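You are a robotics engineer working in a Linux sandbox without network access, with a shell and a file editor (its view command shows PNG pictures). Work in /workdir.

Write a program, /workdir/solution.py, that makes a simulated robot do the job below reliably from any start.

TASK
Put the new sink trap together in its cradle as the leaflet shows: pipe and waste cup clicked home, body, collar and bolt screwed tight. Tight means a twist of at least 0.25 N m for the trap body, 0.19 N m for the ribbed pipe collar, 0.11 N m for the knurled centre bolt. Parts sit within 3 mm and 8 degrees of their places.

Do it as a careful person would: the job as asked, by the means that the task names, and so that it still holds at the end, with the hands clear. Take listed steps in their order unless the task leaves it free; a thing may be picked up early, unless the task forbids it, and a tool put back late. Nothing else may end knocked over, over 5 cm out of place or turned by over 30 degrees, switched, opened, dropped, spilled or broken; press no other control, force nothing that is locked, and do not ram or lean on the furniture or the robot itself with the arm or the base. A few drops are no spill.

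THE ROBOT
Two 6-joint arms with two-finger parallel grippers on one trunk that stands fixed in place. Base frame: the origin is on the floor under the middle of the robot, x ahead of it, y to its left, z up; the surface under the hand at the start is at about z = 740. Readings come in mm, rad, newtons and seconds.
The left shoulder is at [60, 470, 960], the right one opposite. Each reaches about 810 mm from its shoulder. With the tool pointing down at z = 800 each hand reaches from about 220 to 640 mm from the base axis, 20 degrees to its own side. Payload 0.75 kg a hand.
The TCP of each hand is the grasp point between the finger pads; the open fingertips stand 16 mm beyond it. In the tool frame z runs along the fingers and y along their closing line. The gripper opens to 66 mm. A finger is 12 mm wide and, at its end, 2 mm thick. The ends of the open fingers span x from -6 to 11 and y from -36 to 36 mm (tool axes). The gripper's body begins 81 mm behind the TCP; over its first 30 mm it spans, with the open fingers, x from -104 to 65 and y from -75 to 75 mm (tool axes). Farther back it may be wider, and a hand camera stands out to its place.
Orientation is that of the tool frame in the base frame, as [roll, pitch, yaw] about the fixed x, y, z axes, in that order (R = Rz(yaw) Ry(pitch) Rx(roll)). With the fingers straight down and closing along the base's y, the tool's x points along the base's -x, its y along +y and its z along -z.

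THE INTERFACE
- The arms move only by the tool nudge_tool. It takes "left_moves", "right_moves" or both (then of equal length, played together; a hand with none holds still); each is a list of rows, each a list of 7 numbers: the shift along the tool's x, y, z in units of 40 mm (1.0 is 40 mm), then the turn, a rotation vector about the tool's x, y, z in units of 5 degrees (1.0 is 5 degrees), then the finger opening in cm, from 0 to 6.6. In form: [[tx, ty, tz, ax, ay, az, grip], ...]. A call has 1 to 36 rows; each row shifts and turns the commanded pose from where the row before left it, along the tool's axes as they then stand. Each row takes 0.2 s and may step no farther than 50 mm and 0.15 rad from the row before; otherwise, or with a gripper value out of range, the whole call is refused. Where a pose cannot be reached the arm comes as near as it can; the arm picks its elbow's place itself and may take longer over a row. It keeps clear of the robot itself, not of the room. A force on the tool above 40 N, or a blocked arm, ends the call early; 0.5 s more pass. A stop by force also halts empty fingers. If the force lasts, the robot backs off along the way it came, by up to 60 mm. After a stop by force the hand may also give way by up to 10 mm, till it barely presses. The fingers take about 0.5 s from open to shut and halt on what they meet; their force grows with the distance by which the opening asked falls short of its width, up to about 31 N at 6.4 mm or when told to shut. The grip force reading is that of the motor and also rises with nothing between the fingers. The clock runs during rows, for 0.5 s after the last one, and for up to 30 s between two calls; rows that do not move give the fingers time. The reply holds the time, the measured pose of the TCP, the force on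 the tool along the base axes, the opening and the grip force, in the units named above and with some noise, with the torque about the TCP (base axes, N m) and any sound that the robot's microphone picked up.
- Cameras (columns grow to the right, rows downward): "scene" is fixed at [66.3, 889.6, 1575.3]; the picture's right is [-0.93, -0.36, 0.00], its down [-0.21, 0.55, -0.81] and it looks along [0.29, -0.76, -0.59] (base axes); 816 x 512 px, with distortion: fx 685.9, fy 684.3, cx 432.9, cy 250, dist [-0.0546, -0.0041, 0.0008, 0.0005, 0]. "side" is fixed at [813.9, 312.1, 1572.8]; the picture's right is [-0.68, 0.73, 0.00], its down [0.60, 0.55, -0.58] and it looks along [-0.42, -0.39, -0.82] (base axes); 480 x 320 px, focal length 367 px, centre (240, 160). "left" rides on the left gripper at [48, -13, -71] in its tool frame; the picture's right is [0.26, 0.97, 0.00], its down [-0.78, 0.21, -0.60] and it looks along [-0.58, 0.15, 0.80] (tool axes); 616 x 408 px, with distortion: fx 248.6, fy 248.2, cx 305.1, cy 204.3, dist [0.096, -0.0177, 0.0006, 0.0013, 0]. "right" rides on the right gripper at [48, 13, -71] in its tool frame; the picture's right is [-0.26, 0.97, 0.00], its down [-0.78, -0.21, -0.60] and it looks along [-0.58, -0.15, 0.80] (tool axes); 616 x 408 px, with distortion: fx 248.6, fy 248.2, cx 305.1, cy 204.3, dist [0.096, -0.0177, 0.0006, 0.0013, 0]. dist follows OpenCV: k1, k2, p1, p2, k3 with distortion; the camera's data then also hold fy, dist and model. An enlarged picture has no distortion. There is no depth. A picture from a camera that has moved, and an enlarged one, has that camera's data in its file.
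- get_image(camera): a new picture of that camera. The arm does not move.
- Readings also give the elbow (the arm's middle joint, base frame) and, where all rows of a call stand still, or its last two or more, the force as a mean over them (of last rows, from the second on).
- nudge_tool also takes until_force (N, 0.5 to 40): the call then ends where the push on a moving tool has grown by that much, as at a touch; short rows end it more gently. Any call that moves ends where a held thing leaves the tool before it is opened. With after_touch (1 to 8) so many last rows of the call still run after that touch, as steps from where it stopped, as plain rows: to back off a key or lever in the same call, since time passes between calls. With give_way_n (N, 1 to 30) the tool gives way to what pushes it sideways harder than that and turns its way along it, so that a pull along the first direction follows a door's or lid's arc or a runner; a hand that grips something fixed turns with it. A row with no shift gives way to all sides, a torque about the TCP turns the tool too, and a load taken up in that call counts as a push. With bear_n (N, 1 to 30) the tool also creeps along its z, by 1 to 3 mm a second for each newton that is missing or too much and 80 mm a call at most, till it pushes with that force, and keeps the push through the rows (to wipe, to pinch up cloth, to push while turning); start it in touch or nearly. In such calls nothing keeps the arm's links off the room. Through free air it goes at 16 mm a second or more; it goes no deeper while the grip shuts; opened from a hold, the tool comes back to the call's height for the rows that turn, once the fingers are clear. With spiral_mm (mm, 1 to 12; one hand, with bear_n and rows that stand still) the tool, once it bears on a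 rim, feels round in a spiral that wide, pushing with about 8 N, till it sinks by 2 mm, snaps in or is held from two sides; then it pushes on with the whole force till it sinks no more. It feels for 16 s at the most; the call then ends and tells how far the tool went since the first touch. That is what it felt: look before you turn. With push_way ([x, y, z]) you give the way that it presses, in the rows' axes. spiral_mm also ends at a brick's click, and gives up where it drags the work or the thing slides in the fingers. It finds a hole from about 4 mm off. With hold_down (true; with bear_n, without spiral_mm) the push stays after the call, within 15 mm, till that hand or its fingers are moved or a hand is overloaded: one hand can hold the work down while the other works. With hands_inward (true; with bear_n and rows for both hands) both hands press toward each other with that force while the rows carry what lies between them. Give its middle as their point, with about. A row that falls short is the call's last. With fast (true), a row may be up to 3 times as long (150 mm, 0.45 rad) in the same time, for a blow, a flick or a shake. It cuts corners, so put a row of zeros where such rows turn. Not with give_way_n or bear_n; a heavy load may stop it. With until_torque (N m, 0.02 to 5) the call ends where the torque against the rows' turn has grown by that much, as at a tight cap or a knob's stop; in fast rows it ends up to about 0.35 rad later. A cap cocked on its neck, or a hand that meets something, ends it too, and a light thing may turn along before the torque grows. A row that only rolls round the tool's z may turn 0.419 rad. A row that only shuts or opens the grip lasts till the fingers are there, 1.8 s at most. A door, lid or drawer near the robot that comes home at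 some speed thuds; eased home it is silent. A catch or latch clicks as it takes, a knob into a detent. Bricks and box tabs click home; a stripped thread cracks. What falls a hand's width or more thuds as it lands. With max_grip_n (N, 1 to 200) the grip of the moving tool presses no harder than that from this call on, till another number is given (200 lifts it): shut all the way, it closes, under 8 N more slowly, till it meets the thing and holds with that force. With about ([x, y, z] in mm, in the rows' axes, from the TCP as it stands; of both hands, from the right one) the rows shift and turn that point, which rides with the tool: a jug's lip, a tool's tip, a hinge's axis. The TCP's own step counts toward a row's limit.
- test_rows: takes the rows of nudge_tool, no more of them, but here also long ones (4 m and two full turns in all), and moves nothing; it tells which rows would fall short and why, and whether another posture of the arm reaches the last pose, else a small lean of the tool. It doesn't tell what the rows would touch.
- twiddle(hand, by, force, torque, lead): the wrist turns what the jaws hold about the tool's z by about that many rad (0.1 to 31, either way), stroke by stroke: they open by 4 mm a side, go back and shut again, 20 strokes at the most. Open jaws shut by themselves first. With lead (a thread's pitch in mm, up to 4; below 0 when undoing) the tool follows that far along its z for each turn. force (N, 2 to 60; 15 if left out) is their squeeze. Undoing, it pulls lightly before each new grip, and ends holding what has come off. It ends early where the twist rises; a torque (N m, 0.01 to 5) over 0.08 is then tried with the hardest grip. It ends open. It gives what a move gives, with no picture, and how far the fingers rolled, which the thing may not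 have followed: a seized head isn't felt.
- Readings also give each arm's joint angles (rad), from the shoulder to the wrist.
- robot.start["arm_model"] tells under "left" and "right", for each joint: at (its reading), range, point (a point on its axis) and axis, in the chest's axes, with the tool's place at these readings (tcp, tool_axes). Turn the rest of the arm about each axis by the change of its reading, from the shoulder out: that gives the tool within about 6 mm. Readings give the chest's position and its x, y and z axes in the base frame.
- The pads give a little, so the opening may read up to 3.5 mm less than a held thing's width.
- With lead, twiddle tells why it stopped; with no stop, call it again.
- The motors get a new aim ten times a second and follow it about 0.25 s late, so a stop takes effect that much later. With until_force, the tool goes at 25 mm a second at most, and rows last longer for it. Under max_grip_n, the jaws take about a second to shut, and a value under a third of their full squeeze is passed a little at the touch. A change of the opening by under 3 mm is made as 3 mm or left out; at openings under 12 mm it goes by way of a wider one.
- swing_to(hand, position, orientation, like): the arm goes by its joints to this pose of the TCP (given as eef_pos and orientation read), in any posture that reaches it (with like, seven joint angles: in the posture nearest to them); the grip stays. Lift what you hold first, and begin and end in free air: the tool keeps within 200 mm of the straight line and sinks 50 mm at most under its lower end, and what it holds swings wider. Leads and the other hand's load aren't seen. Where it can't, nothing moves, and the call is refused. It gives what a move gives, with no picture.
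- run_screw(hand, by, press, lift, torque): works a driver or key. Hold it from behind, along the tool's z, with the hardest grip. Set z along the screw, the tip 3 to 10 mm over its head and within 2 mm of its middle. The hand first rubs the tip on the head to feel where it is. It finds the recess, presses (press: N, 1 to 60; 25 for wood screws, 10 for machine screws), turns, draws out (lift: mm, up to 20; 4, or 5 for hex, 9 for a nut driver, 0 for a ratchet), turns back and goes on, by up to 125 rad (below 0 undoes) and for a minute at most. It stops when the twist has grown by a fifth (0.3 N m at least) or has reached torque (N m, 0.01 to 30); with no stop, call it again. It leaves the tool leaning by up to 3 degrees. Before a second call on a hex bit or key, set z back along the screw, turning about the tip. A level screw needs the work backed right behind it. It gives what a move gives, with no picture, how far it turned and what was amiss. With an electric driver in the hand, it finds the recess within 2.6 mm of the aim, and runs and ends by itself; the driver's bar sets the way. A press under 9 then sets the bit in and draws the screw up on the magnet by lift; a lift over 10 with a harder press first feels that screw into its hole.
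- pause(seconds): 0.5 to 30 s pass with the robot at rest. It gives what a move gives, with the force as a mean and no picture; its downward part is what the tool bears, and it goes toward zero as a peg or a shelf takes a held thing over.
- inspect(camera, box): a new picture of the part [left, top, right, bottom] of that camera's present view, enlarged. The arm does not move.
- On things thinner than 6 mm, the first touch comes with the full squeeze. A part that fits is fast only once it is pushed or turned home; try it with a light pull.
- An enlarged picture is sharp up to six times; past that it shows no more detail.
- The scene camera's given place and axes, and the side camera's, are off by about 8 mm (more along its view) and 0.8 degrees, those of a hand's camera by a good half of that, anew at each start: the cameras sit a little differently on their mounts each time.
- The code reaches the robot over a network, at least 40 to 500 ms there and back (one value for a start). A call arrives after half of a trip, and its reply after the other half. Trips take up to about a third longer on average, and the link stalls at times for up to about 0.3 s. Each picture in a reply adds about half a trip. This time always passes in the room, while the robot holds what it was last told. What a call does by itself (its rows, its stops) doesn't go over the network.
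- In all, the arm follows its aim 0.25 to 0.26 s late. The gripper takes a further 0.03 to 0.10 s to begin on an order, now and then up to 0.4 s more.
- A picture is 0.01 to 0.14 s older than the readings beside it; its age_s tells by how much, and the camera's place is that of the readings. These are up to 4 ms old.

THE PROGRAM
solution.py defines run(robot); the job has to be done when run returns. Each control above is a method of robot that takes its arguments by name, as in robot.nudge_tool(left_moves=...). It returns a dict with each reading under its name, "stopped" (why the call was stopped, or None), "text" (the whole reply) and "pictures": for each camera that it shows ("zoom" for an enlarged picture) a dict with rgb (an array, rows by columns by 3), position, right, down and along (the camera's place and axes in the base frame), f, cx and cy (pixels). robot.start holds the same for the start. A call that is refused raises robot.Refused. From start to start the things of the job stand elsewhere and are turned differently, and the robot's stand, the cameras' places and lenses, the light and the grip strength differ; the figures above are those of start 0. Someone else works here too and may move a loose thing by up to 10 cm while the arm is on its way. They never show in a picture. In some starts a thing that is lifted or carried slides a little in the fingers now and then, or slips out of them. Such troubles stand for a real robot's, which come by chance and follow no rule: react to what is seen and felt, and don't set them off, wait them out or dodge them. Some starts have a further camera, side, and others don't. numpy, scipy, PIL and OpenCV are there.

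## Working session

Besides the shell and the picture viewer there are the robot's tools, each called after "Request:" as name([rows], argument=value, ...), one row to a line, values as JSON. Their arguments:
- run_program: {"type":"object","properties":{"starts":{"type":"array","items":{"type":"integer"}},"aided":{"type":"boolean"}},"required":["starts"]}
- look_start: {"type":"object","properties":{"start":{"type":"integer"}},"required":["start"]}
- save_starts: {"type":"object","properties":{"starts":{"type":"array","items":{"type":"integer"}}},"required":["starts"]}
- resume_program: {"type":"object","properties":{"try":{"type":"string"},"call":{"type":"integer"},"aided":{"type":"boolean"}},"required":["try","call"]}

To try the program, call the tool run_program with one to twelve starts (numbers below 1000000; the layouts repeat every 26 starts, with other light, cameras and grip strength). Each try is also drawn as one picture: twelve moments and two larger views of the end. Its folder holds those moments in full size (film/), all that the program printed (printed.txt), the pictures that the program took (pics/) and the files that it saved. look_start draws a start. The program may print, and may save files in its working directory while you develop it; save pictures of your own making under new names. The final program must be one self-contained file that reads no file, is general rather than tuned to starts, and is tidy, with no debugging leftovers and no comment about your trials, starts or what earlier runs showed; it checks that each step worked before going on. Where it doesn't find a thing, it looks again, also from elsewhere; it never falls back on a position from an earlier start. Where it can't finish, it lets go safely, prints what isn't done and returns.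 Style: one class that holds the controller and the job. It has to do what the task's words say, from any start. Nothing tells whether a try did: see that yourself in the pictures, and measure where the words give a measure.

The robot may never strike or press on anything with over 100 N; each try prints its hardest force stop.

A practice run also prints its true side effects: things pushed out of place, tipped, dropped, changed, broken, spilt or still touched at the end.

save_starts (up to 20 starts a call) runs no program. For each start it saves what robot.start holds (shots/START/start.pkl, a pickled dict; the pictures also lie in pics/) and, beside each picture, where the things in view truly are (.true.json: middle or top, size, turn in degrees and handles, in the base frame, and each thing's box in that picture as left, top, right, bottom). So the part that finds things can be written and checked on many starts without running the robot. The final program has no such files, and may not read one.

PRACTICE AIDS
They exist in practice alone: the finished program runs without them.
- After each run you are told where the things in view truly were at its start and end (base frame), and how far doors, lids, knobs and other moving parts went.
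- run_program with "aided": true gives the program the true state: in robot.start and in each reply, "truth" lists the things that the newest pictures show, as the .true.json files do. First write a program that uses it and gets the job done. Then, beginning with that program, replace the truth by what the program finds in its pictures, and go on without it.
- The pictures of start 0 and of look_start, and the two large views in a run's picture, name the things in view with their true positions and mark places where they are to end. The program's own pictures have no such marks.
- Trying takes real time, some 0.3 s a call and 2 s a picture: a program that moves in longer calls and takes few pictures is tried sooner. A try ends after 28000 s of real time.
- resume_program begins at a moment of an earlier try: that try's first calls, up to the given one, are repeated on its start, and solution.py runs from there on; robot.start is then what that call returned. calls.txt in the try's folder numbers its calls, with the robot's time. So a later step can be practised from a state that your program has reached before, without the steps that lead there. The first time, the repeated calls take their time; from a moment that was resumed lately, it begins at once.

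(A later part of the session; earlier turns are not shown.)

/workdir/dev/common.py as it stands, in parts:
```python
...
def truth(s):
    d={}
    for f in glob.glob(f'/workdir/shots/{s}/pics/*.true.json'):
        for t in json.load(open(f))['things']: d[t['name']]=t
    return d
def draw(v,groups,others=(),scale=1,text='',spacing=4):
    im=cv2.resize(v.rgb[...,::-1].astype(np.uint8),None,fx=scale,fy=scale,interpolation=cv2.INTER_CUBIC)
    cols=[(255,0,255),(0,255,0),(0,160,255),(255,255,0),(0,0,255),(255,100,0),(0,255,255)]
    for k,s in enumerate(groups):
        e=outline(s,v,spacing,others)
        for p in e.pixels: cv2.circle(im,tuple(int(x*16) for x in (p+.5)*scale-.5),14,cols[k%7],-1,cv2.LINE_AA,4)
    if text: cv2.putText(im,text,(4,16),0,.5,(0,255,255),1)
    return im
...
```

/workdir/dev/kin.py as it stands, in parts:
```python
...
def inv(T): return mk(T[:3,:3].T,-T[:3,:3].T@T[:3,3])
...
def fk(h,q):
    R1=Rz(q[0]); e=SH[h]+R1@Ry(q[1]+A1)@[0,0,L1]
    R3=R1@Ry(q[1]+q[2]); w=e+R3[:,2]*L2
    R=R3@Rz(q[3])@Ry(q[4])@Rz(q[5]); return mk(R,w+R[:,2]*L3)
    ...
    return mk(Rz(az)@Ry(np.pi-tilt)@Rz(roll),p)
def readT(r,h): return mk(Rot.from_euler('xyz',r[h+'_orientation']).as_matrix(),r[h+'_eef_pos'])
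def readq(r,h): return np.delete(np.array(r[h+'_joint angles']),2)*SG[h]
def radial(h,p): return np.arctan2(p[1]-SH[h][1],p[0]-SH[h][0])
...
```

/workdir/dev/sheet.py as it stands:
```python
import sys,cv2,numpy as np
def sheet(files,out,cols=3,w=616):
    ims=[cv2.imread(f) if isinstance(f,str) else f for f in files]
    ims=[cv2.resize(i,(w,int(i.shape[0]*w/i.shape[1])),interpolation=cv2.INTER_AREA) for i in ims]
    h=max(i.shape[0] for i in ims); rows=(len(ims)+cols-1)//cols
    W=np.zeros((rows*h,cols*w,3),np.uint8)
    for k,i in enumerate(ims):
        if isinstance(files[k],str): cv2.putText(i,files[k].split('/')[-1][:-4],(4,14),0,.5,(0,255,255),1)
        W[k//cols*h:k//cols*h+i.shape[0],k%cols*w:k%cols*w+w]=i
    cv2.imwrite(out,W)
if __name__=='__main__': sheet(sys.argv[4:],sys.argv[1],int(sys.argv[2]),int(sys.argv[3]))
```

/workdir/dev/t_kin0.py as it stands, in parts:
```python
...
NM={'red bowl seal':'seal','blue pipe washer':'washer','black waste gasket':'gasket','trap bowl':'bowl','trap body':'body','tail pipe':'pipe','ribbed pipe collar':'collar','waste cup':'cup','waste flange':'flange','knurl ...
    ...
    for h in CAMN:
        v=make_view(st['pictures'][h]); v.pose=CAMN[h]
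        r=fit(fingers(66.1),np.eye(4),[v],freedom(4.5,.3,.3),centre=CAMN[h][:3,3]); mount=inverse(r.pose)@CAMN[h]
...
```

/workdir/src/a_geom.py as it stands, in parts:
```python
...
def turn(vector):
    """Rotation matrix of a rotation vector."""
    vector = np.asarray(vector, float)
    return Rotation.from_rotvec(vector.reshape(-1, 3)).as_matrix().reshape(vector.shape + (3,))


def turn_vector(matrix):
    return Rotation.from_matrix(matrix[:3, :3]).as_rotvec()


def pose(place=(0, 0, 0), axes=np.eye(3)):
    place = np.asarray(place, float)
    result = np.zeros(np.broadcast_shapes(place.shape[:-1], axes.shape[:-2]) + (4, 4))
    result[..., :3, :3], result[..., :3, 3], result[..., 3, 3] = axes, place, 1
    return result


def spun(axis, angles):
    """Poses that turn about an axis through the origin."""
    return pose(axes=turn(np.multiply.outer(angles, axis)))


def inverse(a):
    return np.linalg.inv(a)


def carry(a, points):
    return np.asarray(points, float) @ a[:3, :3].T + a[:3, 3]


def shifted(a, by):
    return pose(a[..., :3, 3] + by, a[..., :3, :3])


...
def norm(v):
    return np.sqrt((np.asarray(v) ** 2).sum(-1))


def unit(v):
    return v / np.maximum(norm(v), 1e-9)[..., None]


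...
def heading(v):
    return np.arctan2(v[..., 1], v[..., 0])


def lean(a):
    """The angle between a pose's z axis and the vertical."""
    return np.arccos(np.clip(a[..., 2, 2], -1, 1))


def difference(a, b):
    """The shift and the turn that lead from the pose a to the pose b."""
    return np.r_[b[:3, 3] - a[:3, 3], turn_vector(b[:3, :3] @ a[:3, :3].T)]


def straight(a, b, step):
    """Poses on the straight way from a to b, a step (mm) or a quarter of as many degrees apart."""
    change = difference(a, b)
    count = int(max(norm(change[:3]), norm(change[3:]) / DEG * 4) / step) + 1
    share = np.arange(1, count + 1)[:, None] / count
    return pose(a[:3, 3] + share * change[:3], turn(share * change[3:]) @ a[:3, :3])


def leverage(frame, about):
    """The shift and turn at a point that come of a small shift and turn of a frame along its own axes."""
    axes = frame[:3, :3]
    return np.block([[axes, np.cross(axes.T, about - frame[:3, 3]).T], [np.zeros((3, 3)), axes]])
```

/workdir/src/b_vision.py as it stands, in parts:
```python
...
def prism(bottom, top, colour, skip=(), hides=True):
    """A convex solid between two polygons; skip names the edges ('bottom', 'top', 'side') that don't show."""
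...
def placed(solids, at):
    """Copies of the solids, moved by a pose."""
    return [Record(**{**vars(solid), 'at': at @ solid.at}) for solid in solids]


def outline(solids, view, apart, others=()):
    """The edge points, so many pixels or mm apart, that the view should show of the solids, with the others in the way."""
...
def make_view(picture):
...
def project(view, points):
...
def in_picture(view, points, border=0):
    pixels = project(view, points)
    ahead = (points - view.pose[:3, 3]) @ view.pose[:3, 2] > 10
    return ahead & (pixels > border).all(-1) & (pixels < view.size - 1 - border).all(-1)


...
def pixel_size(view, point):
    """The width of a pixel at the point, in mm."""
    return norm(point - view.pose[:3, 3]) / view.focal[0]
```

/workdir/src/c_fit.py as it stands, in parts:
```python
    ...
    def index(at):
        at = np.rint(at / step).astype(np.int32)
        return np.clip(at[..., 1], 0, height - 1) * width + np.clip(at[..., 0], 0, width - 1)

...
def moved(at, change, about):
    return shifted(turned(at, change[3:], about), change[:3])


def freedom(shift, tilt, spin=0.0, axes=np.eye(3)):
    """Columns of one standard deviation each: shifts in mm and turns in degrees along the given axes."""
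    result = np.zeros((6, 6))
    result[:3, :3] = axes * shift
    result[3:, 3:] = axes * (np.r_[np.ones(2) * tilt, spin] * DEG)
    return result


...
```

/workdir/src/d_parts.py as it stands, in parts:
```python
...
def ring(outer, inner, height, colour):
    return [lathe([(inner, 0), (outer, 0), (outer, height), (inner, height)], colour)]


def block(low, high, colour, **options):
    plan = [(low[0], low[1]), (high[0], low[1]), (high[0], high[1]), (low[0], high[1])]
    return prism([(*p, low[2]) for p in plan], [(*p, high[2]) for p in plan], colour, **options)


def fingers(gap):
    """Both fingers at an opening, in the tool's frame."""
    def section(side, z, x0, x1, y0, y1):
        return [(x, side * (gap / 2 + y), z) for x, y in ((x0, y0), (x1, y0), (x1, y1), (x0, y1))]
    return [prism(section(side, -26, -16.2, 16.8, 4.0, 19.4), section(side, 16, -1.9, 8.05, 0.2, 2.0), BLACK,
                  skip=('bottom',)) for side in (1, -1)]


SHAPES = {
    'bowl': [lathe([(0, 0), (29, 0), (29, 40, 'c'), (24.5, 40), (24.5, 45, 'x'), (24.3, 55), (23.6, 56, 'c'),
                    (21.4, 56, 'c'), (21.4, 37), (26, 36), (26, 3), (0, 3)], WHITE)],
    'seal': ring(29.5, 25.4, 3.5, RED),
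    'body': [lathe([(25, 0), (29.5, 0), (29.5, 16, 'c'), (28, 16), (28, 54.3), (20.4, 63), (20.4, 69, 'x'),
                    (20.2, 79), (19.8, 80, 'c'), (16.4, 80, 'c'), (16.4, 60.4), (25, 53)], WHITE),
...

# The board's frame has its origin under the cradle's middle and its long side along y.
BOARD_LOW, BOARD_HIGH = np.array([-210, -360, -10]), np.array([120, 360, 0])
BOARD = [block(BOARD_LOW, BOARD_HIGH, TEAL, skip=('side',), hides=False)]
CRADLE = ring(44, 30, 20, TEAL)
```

View /workdir/pics/b.png

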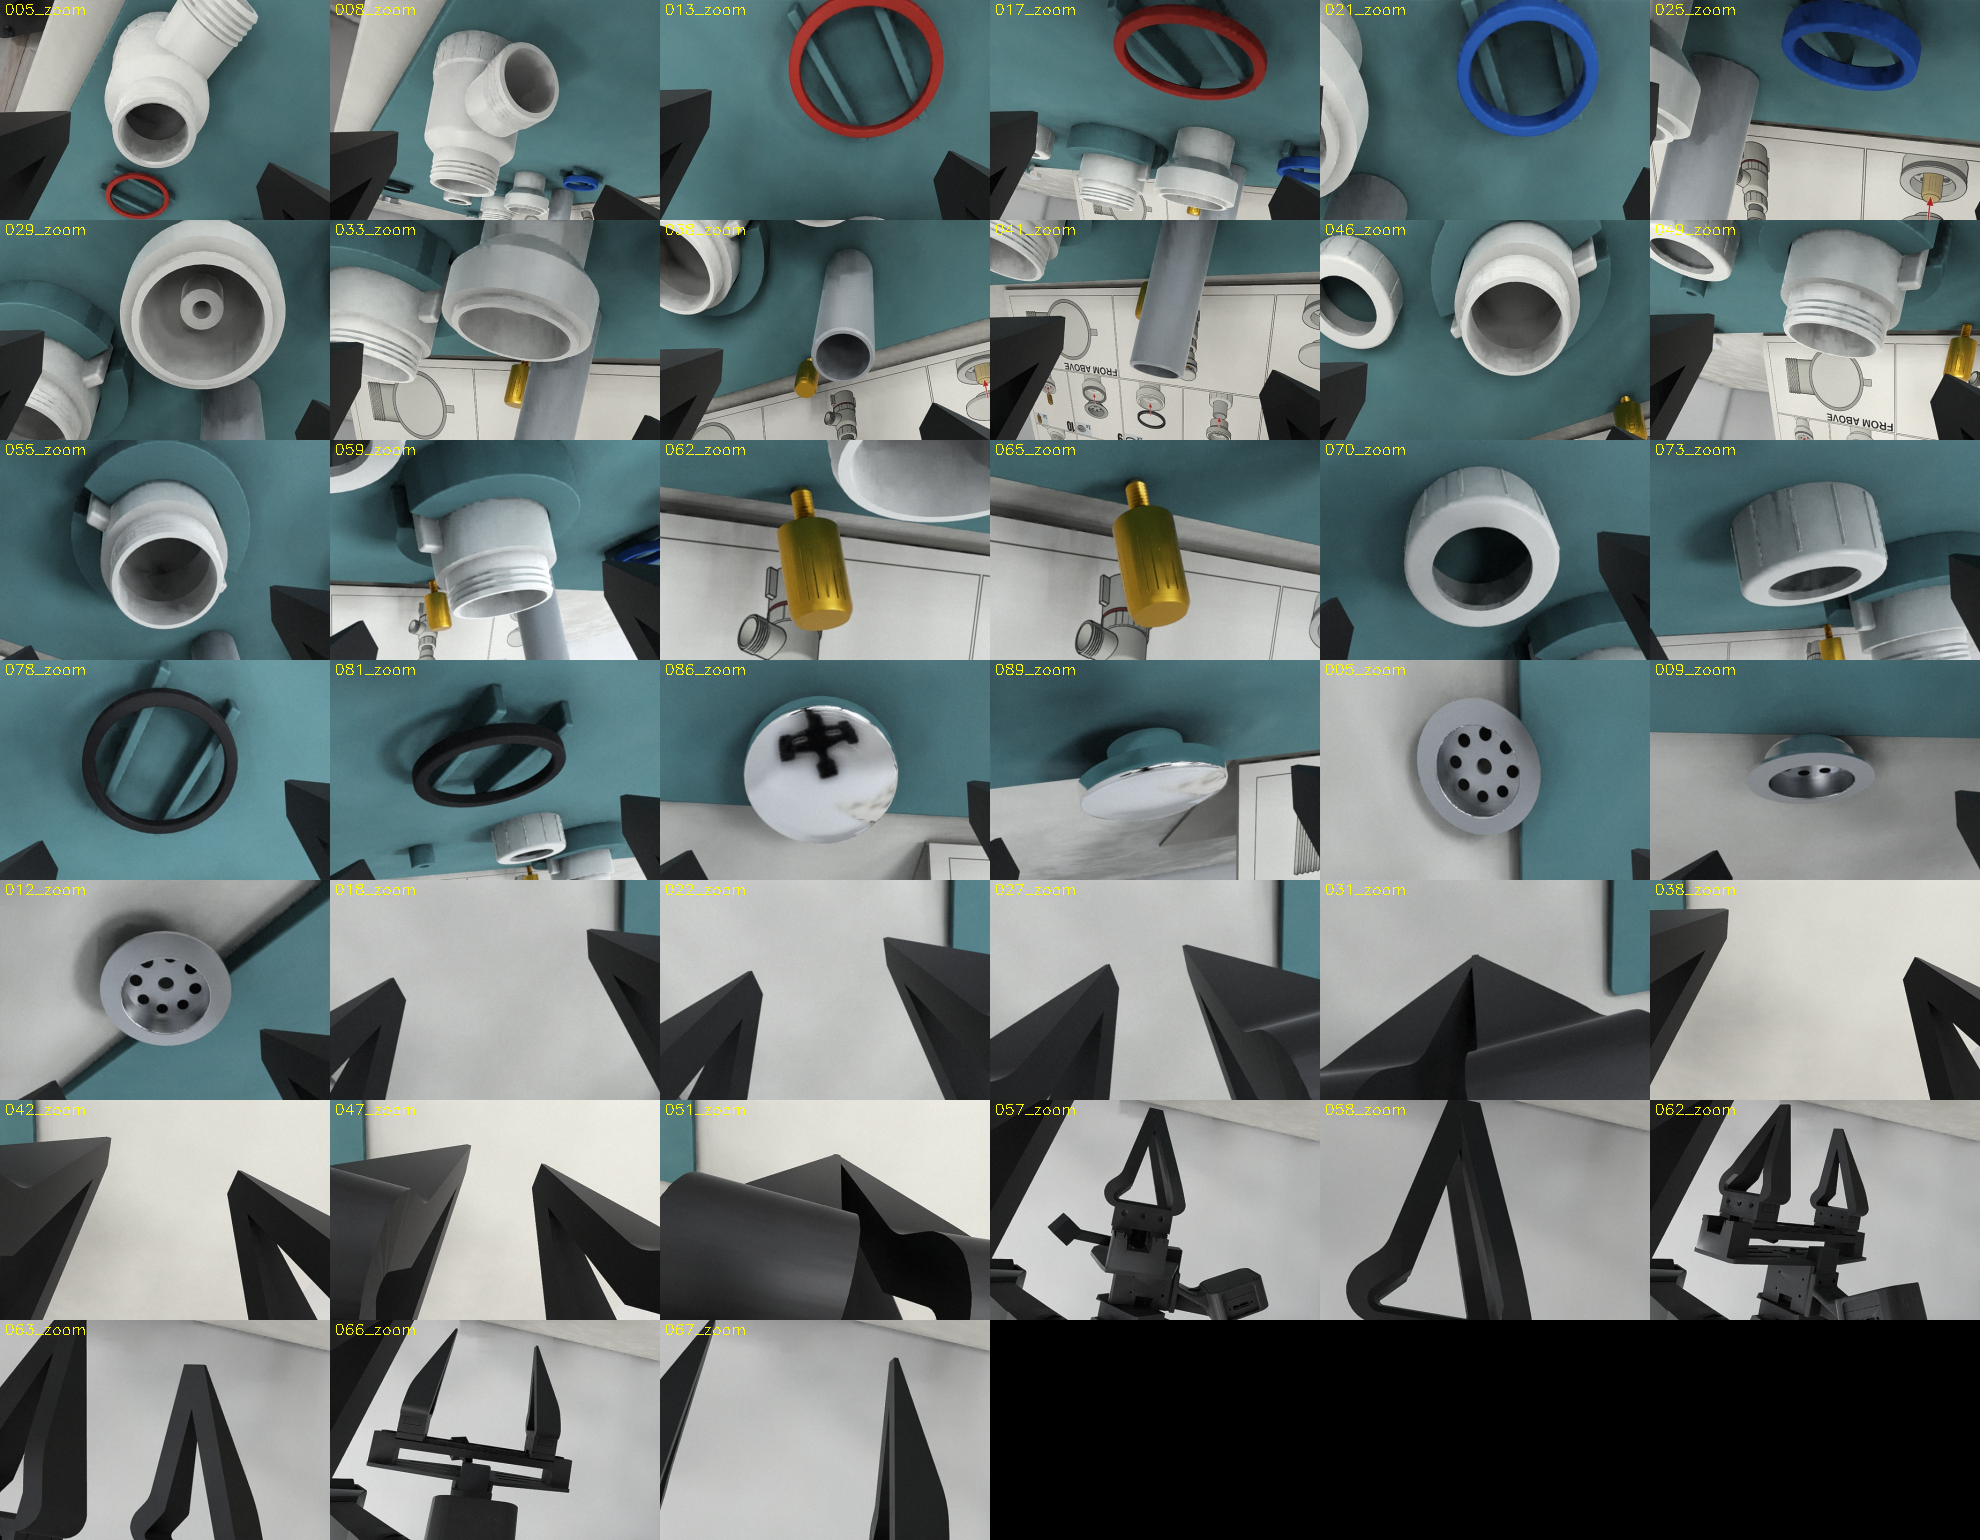

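```bash
cd /workdir; cat > src/e_arm.py <<'E'


# ---------------------------------------------------------------- the arms

HANDS = ('left', 'right')
OTHER = {'left': 'right', 'right': 'left'}
SHOULDERS = {'left': pose((60, 470, 960)), 'right': pose((60, -470, 960))}
JOINT_SIGNS = {'left': np.array([-1, 1, 1, -1, 1, -1]), 'right': np.ones(6)}
JOINTS = (((0, 0, 0), Z), ((0, 0, 0), Y), ((60, 0, 300), Y), ((0, 0, 300), Z), ((0, 0, 0), Y), ((0, 0, 0), Z))
UPPER_ARM, CRANK, FOREARM, WRIST = np.hypot(60, 300), np.arctan2(60, 300), 300.0, 199.8
# The limits keep the elbow from stretching out and the wrist from straightening, where the arm loses its way.
LOWEST = np.array([-2.2, -1.6, CRANK + 0.27, -2.95, 0.17, -2.95])
HIGHEST = np.array([2.2, 1.15, 2.9, 2.95, 2.1, 2.95])
OPEN = 66.0


def links(q):
    """The frames of the six joints and of the tool, from the shoulder."""
    frames = [np.eye(4)]
    for (offset, axis), angles in zip(JOINTS, np.moveaxis(q, -1, 0)):
        frames.append(frames[-1] @ pose(offset) @ spun(axis, angles))
    return frames[1:] + [frames[-1] @ pose(WRIST * Z)]


def postures(tools):
    """The joint angles for poses of the tool given from the shoulder. What is too far gets a stretched elbow."""
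    wrist = tools[..., :3, 3] - WRIST * tools[..., :3, 2]
    span = np.minimum(norm(wrist), UPPER_ARM + FOREARM)
    slope = np.arctan2(norm(wrist[..., :2]), wrist[..., 2])
    upper, lower = (np.arccos(np.clip((a * a + span * span - b * b) / (2 * a * span), -1, 1))
                    for a, b in ((UPPER_ARM, FOREARM), (FOREARM, UPPER_ARM)))
    rest = spun(Y, -slope - lower) @ spun(Z, -heading(wrist)) @ tools
    return np.stack([heading(wrist), slope - upper - CRANK, upper + lower + CRANK, heading(rest[..., :3, 2]),
                     lean(rest), np.arctan2(rest[..., 2, 1], -rest[..., 2, 0])], -1)


def leeway(q):
    """How far the joint nearest to its limit is from it."""
    return np.minimum(q - LOWEST, HIGHEST - q).min(-1)


def slack(q, sides):
    """How far a joint's aim lies from its angle: the sag under the arm's weight, and the friction that the joint
    has to overcome toward the side (-1 to 1) to which it is moving."""
    frames = links(q)
    elbow, wrist, tool = (norm(frames[i][..., :2, 3]) * np.sign(np.cos(heading(frames[i][..., :3, 3]) - q[..., 0]))
                          for i in (2, 4, 6))
    load = (7.6 * elbow + 8.3 * wrist + 3.75 * tool) / 1000
    sag, friction = np.zeros_like(q), np.ones_like(q) * (2.7, 8.0, 6.5, 2.5, 2.7, 2.5)
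    sag[..., 1], sag[..., 2] = -5.5 - 2.85 * load, -6
    friction[..., 1] += 1.6 * load
    return (sag + friction * sides) / 1000


def tool_axes(azimuth, tilt):
    """The tool pointing down, tilted toward an azimuth, with its camera on the lower side."""
    return spun(Z, azimuth) @ spun(Y, np.pi - np.asarray(tilt))


def hand_balls(hand, gap):
    """Balls (x, y, z, radius) that cover the hand, in the tool's frame; the fingers come first."""
    balls = []
    for z, radius in ((15, 1), (10, 1.6), (3, 2.6), (-6, 3.8), (-18, 5.5), (-32, 8), (-50, 10), (-68, 10)):
        back = 16 - max(z, -50)
        for x, side in itertools.product((-2.5 - 0.34 * back + radius, 8.5 + 0.3 * back - radius), (1, -1)):
            balls.append((x, side * (gap / 2 + 0.06 * back + radius), z, radius))
    side = -1 if hand == 'left' else 1
    balls += [(0, y, -91, 22) for y in np.linspace(-62, 62, 6)]
    balls += [(53, 14 * side, -79, 15), (33, 10 * side, -95, 12), (0, 0, -125, 31), (0, 0, -165, 35), (0, 0, -200, 38),
              (-50, 0, -125, 22), (-82, 0, -120, 33)]
    return np.array(balls)


def hand_solids(hand, gap):
    """What of the hand can get in a camera's way, in the tool's frame."""
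    def section(side, z, x0, x1, y0, y1):
        return [(x, side * (gap / 2 + y), z) for x, y in ((x0, y0), (x1, y0), (x1, y1), (x0, y1))]
    solids = [prism(section(side, -75, -34, 32, 6, 38), section(side, 16.5, -2.4, 8.6, 0, 2.4), BLACK) for side in (1, -1)]
    return solids + [block((-20, -78, -105), (20, 78, -75), BLACK), block((-32, -32, -230), (32, 32, -105), BLACK),
                     block((-115, -25, -155), (-32, 25, -90), BLACK), block((20, -28, -105), (68, 28, -76), BLACK)]


def outer_points(solids):
    """Points round the outer corners of lathes."""
    circle = np.linspace(0, 2 * np.pi, 10, endpoint=False)
    points = []
    for solid in solids:
        outer = (solid.normals[:, 0] > 0.3) & (norm(solid.sides) > 1.3)
        heights = {(r, z) for start, side in zip(solid.corners[outer], solid.sides[outer])
                   for r, z in start + np.linspace(0, 1, int(norm(side) / 30) + 2)[:, None] * side}
        points += [carry(solid.at, np.c_[r * np.cos(circle), r * np.sin(circle), z + 0 * circle]) for r, z in heights]
    return np.concatenate(points)


def clearance(balls, solids, far=60.0):
    """How far each ball (x, y, z, radius) is from the nearest solid, lathes taken as filled; far at the most."""
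    flat = balls.reshape(-1, 4)
    result = np.full(len(flat), far)
    for solid in solids:
        near = norm(flat[:, :3] - carry(solid.at, solid.middle)) - flat[:, 3] < solid.radius + result
        points = carry(inverse(solid.at), flat[near, :3])
        if solid.planes is not None:
            away = (points @ solid.normals.T - solid.planes).max(1)
        else:
            outer = solid.normals[:, 0] > 0.05
            (r, z), (dr, dz) = solid.corners[outer].T, solid.sides[outer].T
            out = norm(points[:, :2])[:, None] - r - dr * np.clip((points[:, 2:] - z) / dz, 0, 1)
            up = np.maximum(z - points[:, 2:], points[:, 2:] - z - dz)
            away = (np.hypot(np.maximum(out, 0), np.maximum(up, 0)) + np.minimum(np.maximum(out, up), 0)).min(1)
        result[near] = np.minimum(result[near], away - flat[near, 3])
    return result.reshape(balls.shape[:-1])


def balls_at(poses, balls):
    """Balls given in a frame, at each of its poses."""
    places = balls[:, :3] @ np.swapaxes(poses[..., :3, :3], -1, -2) + poses[..., None, :3, 3]
    return np.concatenate([places, np.broadcast_to(balls[:, 3:], places.shape[:-1] + (1,))], -1)
E
cat >> src/d_parts.py <<'E'
E
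python - <<'E'
s=open('/workdir/src/d_parts.py').read()
s=s[:s.index("# The board's frame")]+'''# The board's frame has its origin under the cradle's middle and its long side along y.
BOARD_LOW, BOARD_HIGH = np.array([-210, -360, -10]), np.array([120, 360, 0])
BOARD = [block(BOARD_LOW, BOARD_HIGH, TEAL, skip=('side',), hides=False)]
RAILS = {'seal': (-125, 140, 34, 14), 'washer': (10, 160, 24, 9), 'gasket': (-130, -175, 34, 14)}
RAIL_HEIGHT = 9.0
FITTINGS = ring(46, 30, 20, TEAL) + placed(ring(9, 3.5, 10, TEAL), pose((-5, -160, 0))) + [
    block((x - length, y + side * apart - 2, 0), (x + length, y + side * apart + 2, RAIL_HEIGHT), TEAL, hides=False)
    for x, y, length, apart in RAILS.values() for side in (1, -1)]
# The table, and the room behind the board that is kept free for the leaflet.
SURROUNDINGS = [block((-260, -900, -60), (600, 900, -10), WHITE, hides=False),
                prism([(140, -500, -10), (600, -500, -10), (600, 500, -10), (140, 500, -10)],
                      [(260, -500, 280), (600, -500, 280), (600, 500, 280), (260, 500, 280)], WHITE, hides=False)]
'''
open('/workdir/src/d_parts.py','w').write(s)
E
cat > src/f_control.py <<'E'


# ---------------------------------------------------------------- the controller and the job

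class Setback(Exception):
    """A step didn't go as it should."""


class TrapFitter:
    """Puts the trap together. One Kalman filter holds where the parts and cameras are and how each arm's true pose
    differs from its readings; every picture feeds it. The board's pose is the fixed point that the rest refers to."""

    def __init__(self, robot):
        self.robot, self.reply = robot, robot.start
        self.cameras = [name for name in robot.start['pictures'] if name not in HANDS]
        self.first_views = {name: make_view(picture) for name, picture in robot.start['pictures'].items()}
        self.arms = {hand: Record(q=None, aim=None, sides=np.zeros(6), offsets=np.zeros(6), opening=OPEN, gap=OPEN,
                                  held=None) for hand in HANDS}
        names = [(hand, piece) for hand in HANDS for piece in ('base', 'joints', 'tip')] + self.cameras + list(SHAPES)
        self.slots = {name: slice(6 * i, 6 * i + 6) for i, name in enumerate(names)}
        self.doubt = np.zeros((6 * len(names), 6 * len(names)))
        self.frames, self.board = {}, None
        self.take_in(robot.start)
        for hand, arm in self.arms.items():
            arm.aim = arm.q + slack(arm.q, 0)
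            arm.given_mount = inverse(self.read_pose(hand)) @ self.first_views[hand].given
            arm.mount = self.true_mount(self.first_views[hand], arm)
            self.assume((hand, 'base'), SHOULDERS[hand], freedom((13, 13, 4), 0.6, 0.5))
            self.assume((hand, 'joints'), np.eye(4), np.diag((1, 0.7, 0.7, 2.6, 2.2, 2.6)) * DEG)
            self.assume((hand, 'tip'), np.eye(4), freedom(0.7, 0.5, 0.3))
        for camera in self.cameras:
            self.assume(camera, self.first_views[camera].given, freedom((14, 14, 18), 1.0, 1.0))
        for camera, view in self.first_views.items():
            self.label(view, camera)

    # -------- readings

    def read_pose(self, hand):
        axes = Rotation.from_euler('xyz', self.reply[hand + '_orientation']).as_matrix()
        return pose(self.reply[hand + '_eef_pos'], axes)

    def take_in(self, reply):
        """Keep a reply's readings. The joint angles are coarse, so the tool's pose sharpens them."""
        self.reply = reply
        for hand, arm in self.arms.items():
            q = np.delete(reply[hand + '_joint angles'], 2) * JOINT_SIGNS[hand]
            tool = SHOULDERS[hand] @ links(q)[6]
            weight = np.repeat((1 / 0.1, 1 / 0.0015), 3)
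            slopes = self.joint_leverage(SHOULDERS[hand], q, tool[:3, 3]) * weight[:, None]
            miss = difference(tool, self.read_pose(hand)) * weight
            q = q + np.linalg.solve(slopes.T @ slopes + np.eye(6) / 0.001 ** 2, slopes.T @ miss)
            if arm.q is not None:
                tip = self.slots[hand, 'tip']
                self.doubt[tip, tip] += freedom(0.3, 0.06, 0.06) ** 2 * min(1, norm(q - arm.q) / 0.5)
            arm.q, arm.gap = q, reply[hand + '_finger_gap']

    # -------- what is known of the arms and the things

    @staticmethod
    def true_mount(view, arm):
        """Where a hand's camera truly sits, from how it sees the open fingers."""
        view.pose = arm.given_mount
        found = fit(fingers(arm.gap), np.eye(4), [view], freedom(4.5, 0.35, 0.35), centre=view.pose[:3, 3])
        return inverse(found.pose) @ arm.given_mount

    @staticmethod
    def joint_leverage(base, q, about):
        return np.array([leverage(base @ frame, about)[:, 3:] @ axis for frame, (_, axis) in zip(links(q), JOINTS)]).T

    def assume(self, name, frame, loose):
        """Start afresh on something's pose, with so much freedom along its own axes."""
        slot = self.slots[name]
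        self.frames[name] = frame
        self.doubt[slot], self.doubt[:, slot] = 0, 0
        self.doubt[slot, slot] = loose @ loose.T

    def tool(self, hand, q=None):
        """The tool's true pose, now or at other joint readings."""
        arm = self.arms[hand]
        return self.frames[hand, 'base'] @ links((arm.q if q is None else q) + arm.offsets)[6] @ self.frames[hand, 'tip']

    def posture(self, hand, tools):
        """The joint readings at which the tool truly has these poses."""
        from_shoulder = inverse(self.frames[hand, 'base']) @ tools @ inverse(self.frames[hand, 'tip'])
        return postures(from_shoulder) - self.arms[hand].offsets

    def holder(self, name):
        return next((hand for hand, arm in self.arms.items() if arm.held == name), None)

    def where(self, name):
        hand = self.holder(name)
        return self.tool(hand) @ self.frames[name] if hand else self.frames[name]

    def known_parts(self):
        return [name for name in SHAPES if name in self.frames]

    def arm_slopes(self, hand, q, about):
        """How a point fixed to the hand depends on the filter's unknowns."""
        slopes, base = np.zeros((6, len(self.doubt))), self.frames[hand, 'base']
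        slopes[:, self.slots[hand, 'base']] = leverage(base, about)
        slopes[:, self.slots[hand, 'joints']] = self.joint_leverage(base, q + self.arms[hand].offsets, about)
        slopes[:, self.slots[hand, 'tip']] = leverage(self.tool(hand, q), about)
        return slopes

    def slopes(self, name, view, about):
        """How a thing's pose as a view sees it depends on the filter's unknowns. The board has no name."""
        slopes = np.zeros((6, len(self.doubt)))
        if view.camera in HANDS:
            slopes -= self.arm_slopes(view.camera, view.q[view.camera], about)
        else:
            slopes[:, self.slots[view.camera]] -= leverage(self.frames[view.camera], about)
        if name:
            slopes[:, self.slots[name]] += leverage(self.seen_at(name, view), about)
            hand = self.holder(name)
            if hand:
                slopes += self.arm_slopes(hand, view.q[hand], about)
        return slopes

    def seen_at(self, name, view):
        hand = self.holder(name)
        return self.tool(hand, view.q[hand]) @ self.frames[name] if hand else self.frames[name]

    def amend(self, change):
        for name, slot in self.slots.items():
            if name[1:] == ('joints',):
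                self.arms[name[0]].offsets += change[slot]
            elif name in self.frames:
                self.frames[name] = self.frames[name] @ pose(change[slot][:3], turn(change[slot][3:]))

    # -------- looking

    def label(self, view, camera):
        """Note with a view how the arms stood when it was taken."""
        view.camera = camera
        view.q = {hand: arm.q for hand, arm in self.arms.items()}
        view.gaps = {hand: arm.gap for hand, arm in self.arms.items()}
        if camera in HANDS:
            tool = inverse(SHOULDERS[camera]) @ view.given @ inverse(self.arms[camera].given_mount)
            view.q[camera] = postures(tool)
        return self.orient(view)

    def orient(self, view):
        """Give a view its camera's pose as best known now."""
        camera = view.camera
        view.pose = self.tool(camera, view.q[camera]) @ self.arms[camera].mount if camera in HANDS else self.frames[camera]
        return view

    def look(self, camera, points=None, border=10):
        """A new picture; with points, enlarged to what lies within a border (mm) round them."""
        whole = Record(**vars(self.first_views[camera]))
        whole.q = {hand: arm.q for hand, arm in self.arms.items()}
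        self.orient(whole)
        if points is not None and in_picture(whole, points).any():
            pixels = project(whole, points[(points - whole.pose[:3, 3]) @ whole.pose[:3, 2] > 10])
            margin = border / pixel_size(whole, points.mean(0))
            low, high = np.maximum(pixels.min(0) - margin, 0), np.minimum(pixels.max(0) + margin, whole.size)
            half = whole.size * np.clip(((high - low) / whole.size).max(), 1 / 6, 1) / 2
            middle = np.clip((low + high) / 2, half, whole.size - half)
            if half[0] < 0.42 * whole.size[0]:
                box = [int(value) for value in (*(middle - half), *(middle + half))]
                return self.label(make_view(self.robot.inspect(camera=camera, box=box)['pictures']['zoom']), camera)
        return self.label(make_view(self.robot.get_image(camera=camera)['pictures'][camera]), camera)

    def arm_solids(self, view):
        """The robot, as far as it can hide things in a view."""
        solids = []
        for hand, arm in self.arms.items():
            pieces = hand_solids(hand, view.gaps[hand])
            solids += placed(pieces[:2] if hand == view.camera else pieces, self.tool(hand, view.q[hand]))
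            frames = [self.frames[hand, 'base'] @ frame for frame in links(view.q[hand] + arm.offsets)]
            solids += placed([block((-35, -35, -30), (70, 35, 340), BLACK)], frames[1])
            solids += placed([block((-35, -35, -30), (35, 35, 320), BLACK)], frames[2])
        return solids

    def in_the_way(self, view, but=()):
        solids = self.arm_solids(view) + placed(FITTINGS, self.board)
        for name in self.known_parts():
            if name not in but:
                solids += placed(SHAPES[name], self.seen_at(name, view))
        return solids

    def measure(self, view, name, solids, at, about, others, least):
        """Fit solids to a view within what the filter allows, and take the result in if it is good enough."""
        slopes = self.slopes(name, view, about)
        sight = about - view.pose[:3, 3]
        depth = np.r_[0.003 * sight, 0, 0, 0]
        floor = freedom(0.06 + 0.3 * pixel_size(view, about), *[0.25 if name else 0.06] * 2) ** 2 + np.outer(depth, depth)
        prior = slopes @ self.doubt @ slopes.T + floor
        found = fit(solids, at, [view], np.linalg.cholesky(prior), carry(inverse(at), about), others)
        found.good = found.score > least and found.count > 25 and found.strain < 40
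        if found.good:
            gain = self.doubt @ slopes.T @ np.linalg.inv(prior)
            self.amend(gain @ found.change)
            self.doubt -= gain @ (prior - found.spread) @ gain.T
            self.doubt = (self.doubt + self.doubt.T) / 2
            self.orient(view)
        return found

    def see(self, view, name, least=0.45):
        """Check and sharpen a part's pose in a view."""
        at = self.seen_at(name, self.orient(view))
        return self.measure(view, name, SHAPES[name], at, carry(at, SHAPES[name][0].middle),
                            self.in_the_way(view, [name]), least)

    def see_board(self, view, names=(), least=0.45):
        """Sharpen a camera's pose by the board, and by parts that are taken to be just where they are believed."""
        solids = placed(BOARD, self.board)
        for name in names:
            solids += placed(SHAPES[name], self.frames[name])
        others = self.in_the_way(self.orient(view), names)
        points = outline(solids, view, 8, others).points
        about = np.median(points, 0) if len(points) else self.board[:3, 3]
        return self.measure(view, None, solids, np.eye(4), about, others, least)

    # -------- moving

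    def play(self, hand, aims, **options):
        """Send the motors through these aims. True if nothing stopped them."""
        arm = self.arms[hand]
        stations = [links(arm.aim)[6]]
        for goal in links(aims)[6]:
            change = difference(stations[-1], goal)
            count = int(max(norm(change[:3]) / 45, norm(change[3:]) / 0.14)) + 1
            stations += [moved(stations[-1], change * k / count, stations[-1][:3, 3]) for k in range(1, count + 1)]
        steps = inverse(np.array(stations[:-1])) @ np.array(stations[1:])
        rows = [[*(step[:3, 3] / 40), *(turn_vector(step) / (5 * DEG)), arm.opening / 10] for step in steps]
        for chunk in np.array_split(np.array(rows), -(-len(rows) // 36)):
            self.take_in(self.robot.nudge_tool(**{hand + '_moves': chunk.tolist()}, **options))
            if self.reply['stopped']:
                arm.aim, arm.sides = arm.q + slack(arm.q, 0), np.zeros(6)
                return False
        arm.aim = aims[-1]
        return True

    def follow(self, hand, path, rest=1, relax=False, **options):
        """Lead the joints through free air along a path, with their sag and friction made up for. Relaxed, they
        then stay where they are; otherwise they go on precisely, but creep."""
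        arm = self.arms[hand]
        path = np.concatenate([path] + [path[-1:]] * (rest + 2 * relax))
        sides = []
        for step in np.diff(path, axis=0, prepend=[arm.q]):
            arm.sides = np.clip(arm.sides + step / 0.0005, -1, 1)
            sides.append(arm.sides)
        if relax:
            arm.sides = sides[-1] = np.zeros(6)
        if not self.play(hand, path + slack(path, np.array(sides)), **options):
            return False
        arm.aim = arm.q + slack(arm.q, arm.sides)
        return np.abs(arm.q - path[-1]).max() < 0.1

    def glide(self, hand, goal, step=10.0, **options):
        """Go straight to a pose, by so many mm a row."""
        path = self.posture(hand, straight(self.tool(hand), goal, step))
        if leeway(path).min() < -0.12:
            raise Setback('a pose is out of reach')
        return self.follow(hand, path, **options)

    def settle(self, hand, goal, within=0.6, tries=4):
        """Close in on a pose till the tool is there within so many mm."""
        for _ in range(tries):
            miss = difference(self.tool(hand), goal)
            if norm(miss[:2]) < within and abs(miss[2]) < 1.5 * within and norm(miss[3:]) < 1.5 * DEG:
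                return True
            self.glide(hand, goal, rest=2)
        return False

    def set_fingers(self, hand, opening, force=200):
        arm = self.arms[hand]
        arm.opening = float(np.clip(opening, 0, OPEN))
        self.play(hand, arm.aim[None], max_grip_n=force)

    # -------- keeping clear

    def obstacles(self, but=()):
        solids = placed(BOARD + FITTINGS + SURROUNDINGS, self.board)
        for name in self.known_parts():
            if name not in but and not self.holder(name):
                solids += placed(SHAPES[name], self.frames[name])
        return solids

    def arm_balls(self, hand, q, gap=None):
        """Balls that cover the hand, what it holds and the forearm, at each of some postures."""
        arm = self.arms[hand]
        balls = hand_balls(hand, arm.gap if gap is None else gap)
        if arm.held:
            points = carry(self.frames[arm.held], outer_points(SHAPES[arm.held]))
            balls = np.r_[balls, np.c_[points, np.ones(len(points))]]
        forearm = self.frames[hand, 'base'] @ links(q + arm.offsets)[2]
        return np.concatenate([balls_at(self.tool(hand, q), balls),
                               balls_at(forearm, np.array([(0, 0, z, 36) for z in range(0, 300, 55)]))], -2)

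    def room(self, hand, q, gap=None, but=()):
        """The least distance between the arm and anything else, at each of some postures."""
        balls = self.arm_balls(hand, q, gap)
        other = self.arm_balls(OTHER[hand], self.arms[OTHER[hand]].q)
        large, other = balls[..., balls.reshape(-1, *balls.shape[-2:])[0, :, 3] > 3, None, :], other[other[:, 3] > 3]
        apart = norm(large[..., :3] - other[:, :3]) - large[..., 3] - other[:, 3] - 25
        return np.minimum(clearance(balls, self.obstacles(but)).min(-1), apart.min((-1, -2)))

    def travel(self, hand, goal, **options):
        """Go to a pose by a way that keeps clear of everything."""
        arm = self.arms[hand]
        start, end = arm.q, self.posture(hand, goal)
        ends = self.room(hand, np.array([start, end]))

        def raised(q, up, back):
            tool = self.tool(hand, q)
            inward = unit((SHOULDERS[hand][:3, 3] - tool[:3, 3]) * (1, 1, 0))
            return np.clip(self.posture(hand, shifted(tool, up * Z + back * inward)), LOWEST, HIGHEST)

        def route(corners):
            path = []
            for a, b in zip(corners, corners[1:]):
                tools = links(np.linspace(a, b, 12))[6][:, :3, 3]
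                count = int(max(norm(np.diff(tools, axis=0)).sum() / 26, np.abs(b - a).max() / 0.1)) + 1
                path.append(np.linspace(a, b, count + 1)[1:])
            return np.concatenate(path)

        lifts = ((0, 0), (50, 0), (100, 0), (170, 20), (250, 50), (60, 100), (160, 150), (280, 180))
        routes = sorted((route([start] + [raised(q, *lift) for q, lift in zip((start, end), pair) if any(lift)] + [end])
                         for pair in itertools.product(lifts, lifts)), key=len)
        best, best_path = -np.inf, None
        for path in routes:
            places = self.tool(hand, np.r_[[start], path])[:, :3, 3]
            wanted = np.minimum(30, np.minimum(ends[0] + 0.15 * norm(places[1:] - places[0]),
                                               ends[1] + 0.15 * norm(places[1:] - places[-1])))
            spare = (self.room(hand, path) - wanted).min()
            if spare > best:
                best, best_path = spare, path
            if best > -1:
                break
        if best < -12:
            raise Setback('there is no free way for the arm')
        if not self.follow(hand, best_path, **options):
            raise Setback('the arm was held up on its way')
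E
cat > dev/lab.py <<'E'
"""Development helpers: an aided subclass with logging."""
from common import *
from t_kin0 import NM
class Lab(TrapFitter):
    def __init__(self,robot):
        self.n=0; self.truth={}
        super().__init__(robot)
        self.note_truth(robot.start)
    def note_truth(self,r):
        for t in r.get('truth') or []: self.truth[NM.get(t['name'],t['name'])]=t
    def seed(self,s=None):
        tr={NM.get(k,k):t for k,t in truth(s).items()} if s is not None else {}
        tr.update(self.truth)
        c=tr['teal trap board']['centre']; self.board=pose((c[0]+45,c[1],750))
        for n in SHAPES:
            t=tr[n]
            if t['tilt']>3: 
                self.assume(n,pose((*t['centre'][:2],t['centre'][2]-7)),freedom(4,12,0)); continue
            T=pose([*t['centre'][:2],759 if n in RAILS else 750],turn(Z*t['yaw']*DEG*(n=='body')))
            self.assume(n,T@pose((-14.5,0,0)) if n=='body' else T,freedom((.5,.5,.1),.1,2*(n=='body')))
        flat=[n for n in SHAPES if tr[n]['tilt']<=3]
        for c,v in self.first_views.items():
            for k in range(2):
                P=self.doubt.copy(); r=self.see_board(v,flat,.35)
                if k==0: self.doubt=P
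            print('register',c,'%.2f'%r.score,r.count,'%.1f'%r.strain)
    def shot(self,view,names,text=''):
        self.orient(view); im=draw(view,[placed(SHAPES[n],self.seen_at(n,view)) for n in names],self.in_the_way(view,names),text=text,spacing=7)
        self.n+=1; cv2.imwrite('dbg_%03d.jpg'%self.n,im)
    def state(self): return {k:v for k,v in vars(self).items() if k not in('robot',)}
E
cat > solution.py <<'E'
import sys; sys.path.insert(0,'/workdir/dev')
from lab import *
def run(robot):
    L=Lab(robot); L.seed(); rng=np.random.default_rng(0)
    L.travel('left',pose((300,380,1050))@tool_axes(0,.1),relax=True)
    h='right'; out=[]
    for k in range(14):
        while True:
            P=np.array([rng.uniform(400,540),rng.uniform(-200,0),rng.uniform(870,980)])
            T=pose(P)@tool_axes(heading(P-SHOULDERS[h][:3,3])+rng.uniform(-.6,.6),rng.uniform(.3,.8)); q=L.posture(h,T)
            if leeway(q)>.15 and L.room(h,q[None])[0]>25: break
        t=time.time(); L.travel(h,shifted(T,30*Z)); e0=difference(L.tool(h),shifted(T,30*Z))[:3]; 
        L.glide(h,T,rest=2); E=[difference(L.tool(h),T)]
        for j in range(4):
            if k%2: T=shifted(T,-2*Z)
            L.glide(h,T,rest=2); E.append(difference(L.tool(h),T))
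        print(k,e0.round(1),*[e[:3].round(1) for e in E],(E[-1][3:]/DEG).round(1))
        if k<6:
            v=L.look(h); p=L.tool(h); r=L.see_board(v,[n for n in SHAPES if n!='flange']); print('   board %.2f %.1f'%(r.score,r.strain),difference(p,L.tool(h))*[1,1,1,57,57,57])
            im=draw(v,[placed(BOARD+FITTINGS,L.board)],L.arm_solids(v),scale=2); cv2.imwrite('dbg_%d.jpg'%k,im)
E
python - <<'E'
import sys; sys.path.insert(0,'/workdir/dev')
from lab import *
from types import SimpleNamespace as N
for s in (0,15):
    st=pickle.load(open(f'/workdir/shots/{s}/start.pkl','rb')); t=time.time(); L=Lab(N(start=st)); L.seed(s); print(time.time()-t,L.arms['left'].offsets/DEG,L.arms['right'].offsets/DEG)
    import kin; q=L.arms['left'].q; print(np.abs(SHOULDERS['left']@links(q)[6]-kin.fk('left',q)).max(), np.abs(postures(links(q)[6])-q).max(), slack(q,1))
E
```

```text
/workdir/src/c_fit.py:63: RuntimeWarning: divide by zero encountered in scalar divide
  if spread[0] < max(0.7, 0.25 / size):
/workdir/src/c_fit.py:103: RuntimeWarning: divide by zero encountered in scalar divide
  step = max(0.8, 0.55 * width / size)
Traceback (most recent call last):
  File "<stdin>", line 5, in <module>
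  File "/workdir/dev/lab.py", line 7, in __init__
    super().__init__(robot)
    ~~~~~~~~~~~~~~~~^^^^^^^
  File "/workdir/src/f_control.py", line 27, in __init__
    arm.mount = self.true_mount(self.first_views[hand], arm)
                ~~~~~~~~~~~~~~~^^^^^^^^^^^^^^^^^^^^^^^^^^^^^
  File "/workdir/src/f_control.py", line 63, in true_mount
    found = fit(fingers(arm.gap), np.eye(4), [view], freedom(4.5, 0.35, 0.35), centre=view.pose[:3, 3])
  File "/workdir/src/c_fit.py", line 134, in fit
    rough = [refine(solids, at, views, loose, about, others, start, (0.9, 0.5)) for start in starts]
             ~~~~~~^^^^^^^^^^^^^^^^^^^^^^^^^^^^^^^^^^^^^^^^^^^^^^^^^^^^^^^^^^^^
  File "/workdir/src/c_fit.py", line 104, in refine
    strength, slope = edge_strength(view, edges, step, 6)
                      ~~~~~~~~~~~~~^^^^^^^^^^^^^^^^^^^^^^
  File "/workdir/src/b_vision.py", line 215, in edge_strength
    image = smoothed(view, max(0.5, 0.6 * step))
  File "/workdir/src/b_vision.py", line 203, in smoothed
    key = round(np.log2(blur) * 2)
OverflowError: cannot convert float infinity to integer
```

```bash
cd /workdir; sed -i 's/freedom(4.5, 0.35, 0.35), centre=view.pose\[:3, 3\])/freedom(4.5, 0.35, 0.35))/' src/f_control.py
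cat > dev/t.py <<'E'
from lab import *
from types import SimpleNamespace as N
for s in range(26):
    st=pickle.load(open(f'/workdir/shots/{s}/start.pkl','rb')); t=time.time(); L=Lab(N(start=st))
    print(s,[('%.2f'%fit(fingers(66.1),np.eye(4),[Record(**{**vars(L.first_views[h]),'pose':L.arms[h].mount})],freedom(.1,.01,.01)).score,difference(L.arms[h].given_mount,L.arms[h].mount)[:3].round(1)) for h in HANDS])
    if s in(0,15,5,10): L.seed(s); print(time.time()-t,L.arms['left'].offsets/DEG,L.arms['right'].offsets/DEG)
import kin; q=L.arms['left'].q; print(np.abs(SHOULDERS['left']@links(q)[6]-kin.fk('left',q)).max(), np.abs(postures(links(q)[6])-q).max(), slack(q,1)*1e3)
E
cd dev; python t.py
```

```text
0 [('0.82', array([-4. , -0.8, -4.2])), ('0.74', array([-0.2,  0.6,  3.3]))]
register scene 0.76 1386 0.0
register right 0.70 557 0.0
register left 0.75 1147 0.0
register side 0.74 1090 0.0
2.976261615753174 [-0.15 -0.14 -0.16 -0.99 -2.69 -0.81] [ 0.07  0.02  0.04  0.15 -0.21 -0.95]
1 [('0.83', array([ 2.9, -0.8, -5.9])), ('0.82', array([ 5.8,  5.6, -9.4]))]
2 [('0.93', array([ 9.8, -4.7, -7. ])), ('0.94', array([ 2.4,  1.1, -6.4]))]
3 [('0.90', array([ 0.2,  4.1, -5.1])), ('0.96', array([0.8, 2.2, 1.7]))]
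4 [('0.84', array([  3.2,  -2.1, -12.1])), ('0.92', array([-1.9, -4.1,  3.9]))]
5 [('0.87', array([-1. ,  2. , -3.9])), ('0.85', array([-0.1,  1.5, -6.5]))]
register scene 0.58 1520 0.0
register right 0.67 590 0.0
register left 0.70 905 0.0
register side 0.59 816 0.0
2.5728766918182373 [-0.14 -0.02 -0.02  1.49 -0.26 -0.11] [ 0.38  0.08  0.03 -3.77  0.58 -0.42]
6 [('0.81', array([-5.4,  2.9,  6. ])), ('0.84', array([-2.1,  0.5,  2.6]))]
7 [('0.78', array([-7.5,  0.9,  0.5])), ('0.89', array([-0.4,  3.4, -3.1]))]
8 [('0.81', array([-3.3, -5.2, 10.2])), ('0.88', array([ 7.6, -1.6, -2.9]))]
9 [('0.91', array([ 3.3,  8.4, -2.9])), ('0.83', array([-6.1, -1.6,  1. ]))]
10 [('0.88', array([ 3.6,  3.6, -1.1])), ('0.86', array([ 5.5, -0.9, -5.2]))]
register scene 0.73 1914 0.0
register right 0.72 876 0.0
register left 0.74 361 0.0
register side 0.68 908 0.0
3.133392810821533 [-0.15  0.07  0.05 -1.11  1.62  3.15] [ 0.43  0.18  0.07 -2.41 -0.59 -1.09]
11 [('0.88', array([ 5.8,  3.6, -9.4])), ('0.71', array([ 8.4,  4.7, -5.1]))]
12 [('0.81', array([-0.3,  0.2, -2.4])), ('0.77', array([-6.7,  0.9, -3. ]))]
13 [('0.91', array([ 1.3, -2.7, -2.5])), ('0.88', array([-2.4,  0.6, -7.3]))]
14 [('0.91', array([ 1.9, -1.2, -1.9])), ('0.89', array([ 3.1,  3.7, -7.9]))]
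15 [('0.86', array([-1.9,  3.4,  4.4])), ('0.64', array([-3.2,  6. , -3. ]))]
register scene 0.70 1250 0.0
register right 0.80 781 0.0
register left 0.75 736 0.0
register side 0.66 612 0.1
2.6680026054382324 [ 0.25  0.14  0.09  1.97  0.25 -3.79] [ 0.2   0.25  0.19 -2.54  3.2  -2.26]
16 [('0.80', array([-7.4, -4. ,  5.7])), ('0.95', array([ 6.5, -0.4, -7.7]))]
17 [('0.93', array([1. , 4.1, 4.3])), ('0.94', array([-6.4, -0.3,  1.9]))]
18 [('0.88', array([-1.5, -3.4, -1.3])), ('0.74', array([-2.7, -1.1,  1.9]))]
19 [('0.92', array([ 8. , -3.9, -3.7])), ('0.82', array([-0.1,  3.1, -1.3]))]
20 [('0.83', array([-4.7,  2.5,  5.2])), ('0.89', array([-1.7, -0.4,  2.3]))]
21 [('0.77', array([-4.2,  0.8,  2.5])), ('0.63', array([-5.2,  1.6,  8.2]))]
22 [('0.70', array([ 5. , -4.6, -7. ])), ('0.67', array([ 3.9, -1. ,  2.4]))]
23 [('0.89', array([ -1.2,   1.9, -10.2])), ('0.84', array([-1.8, -2.8,  0.3]))]
24 [('0.81', array([ 7.3,  3. , -3.8])), ('0.66', array([-6.6, -1.7,  6.4]))]
25 [('0.77', array([-9.1,  0.2,  5. ])), ('0.92', array([ 4.3,  1.6, -1. ]))]
5.684341886080802e-14 3.41740524767431e-16 [ 2.7  -3.54  0.5   2.5   2.7   2.5 ]
```

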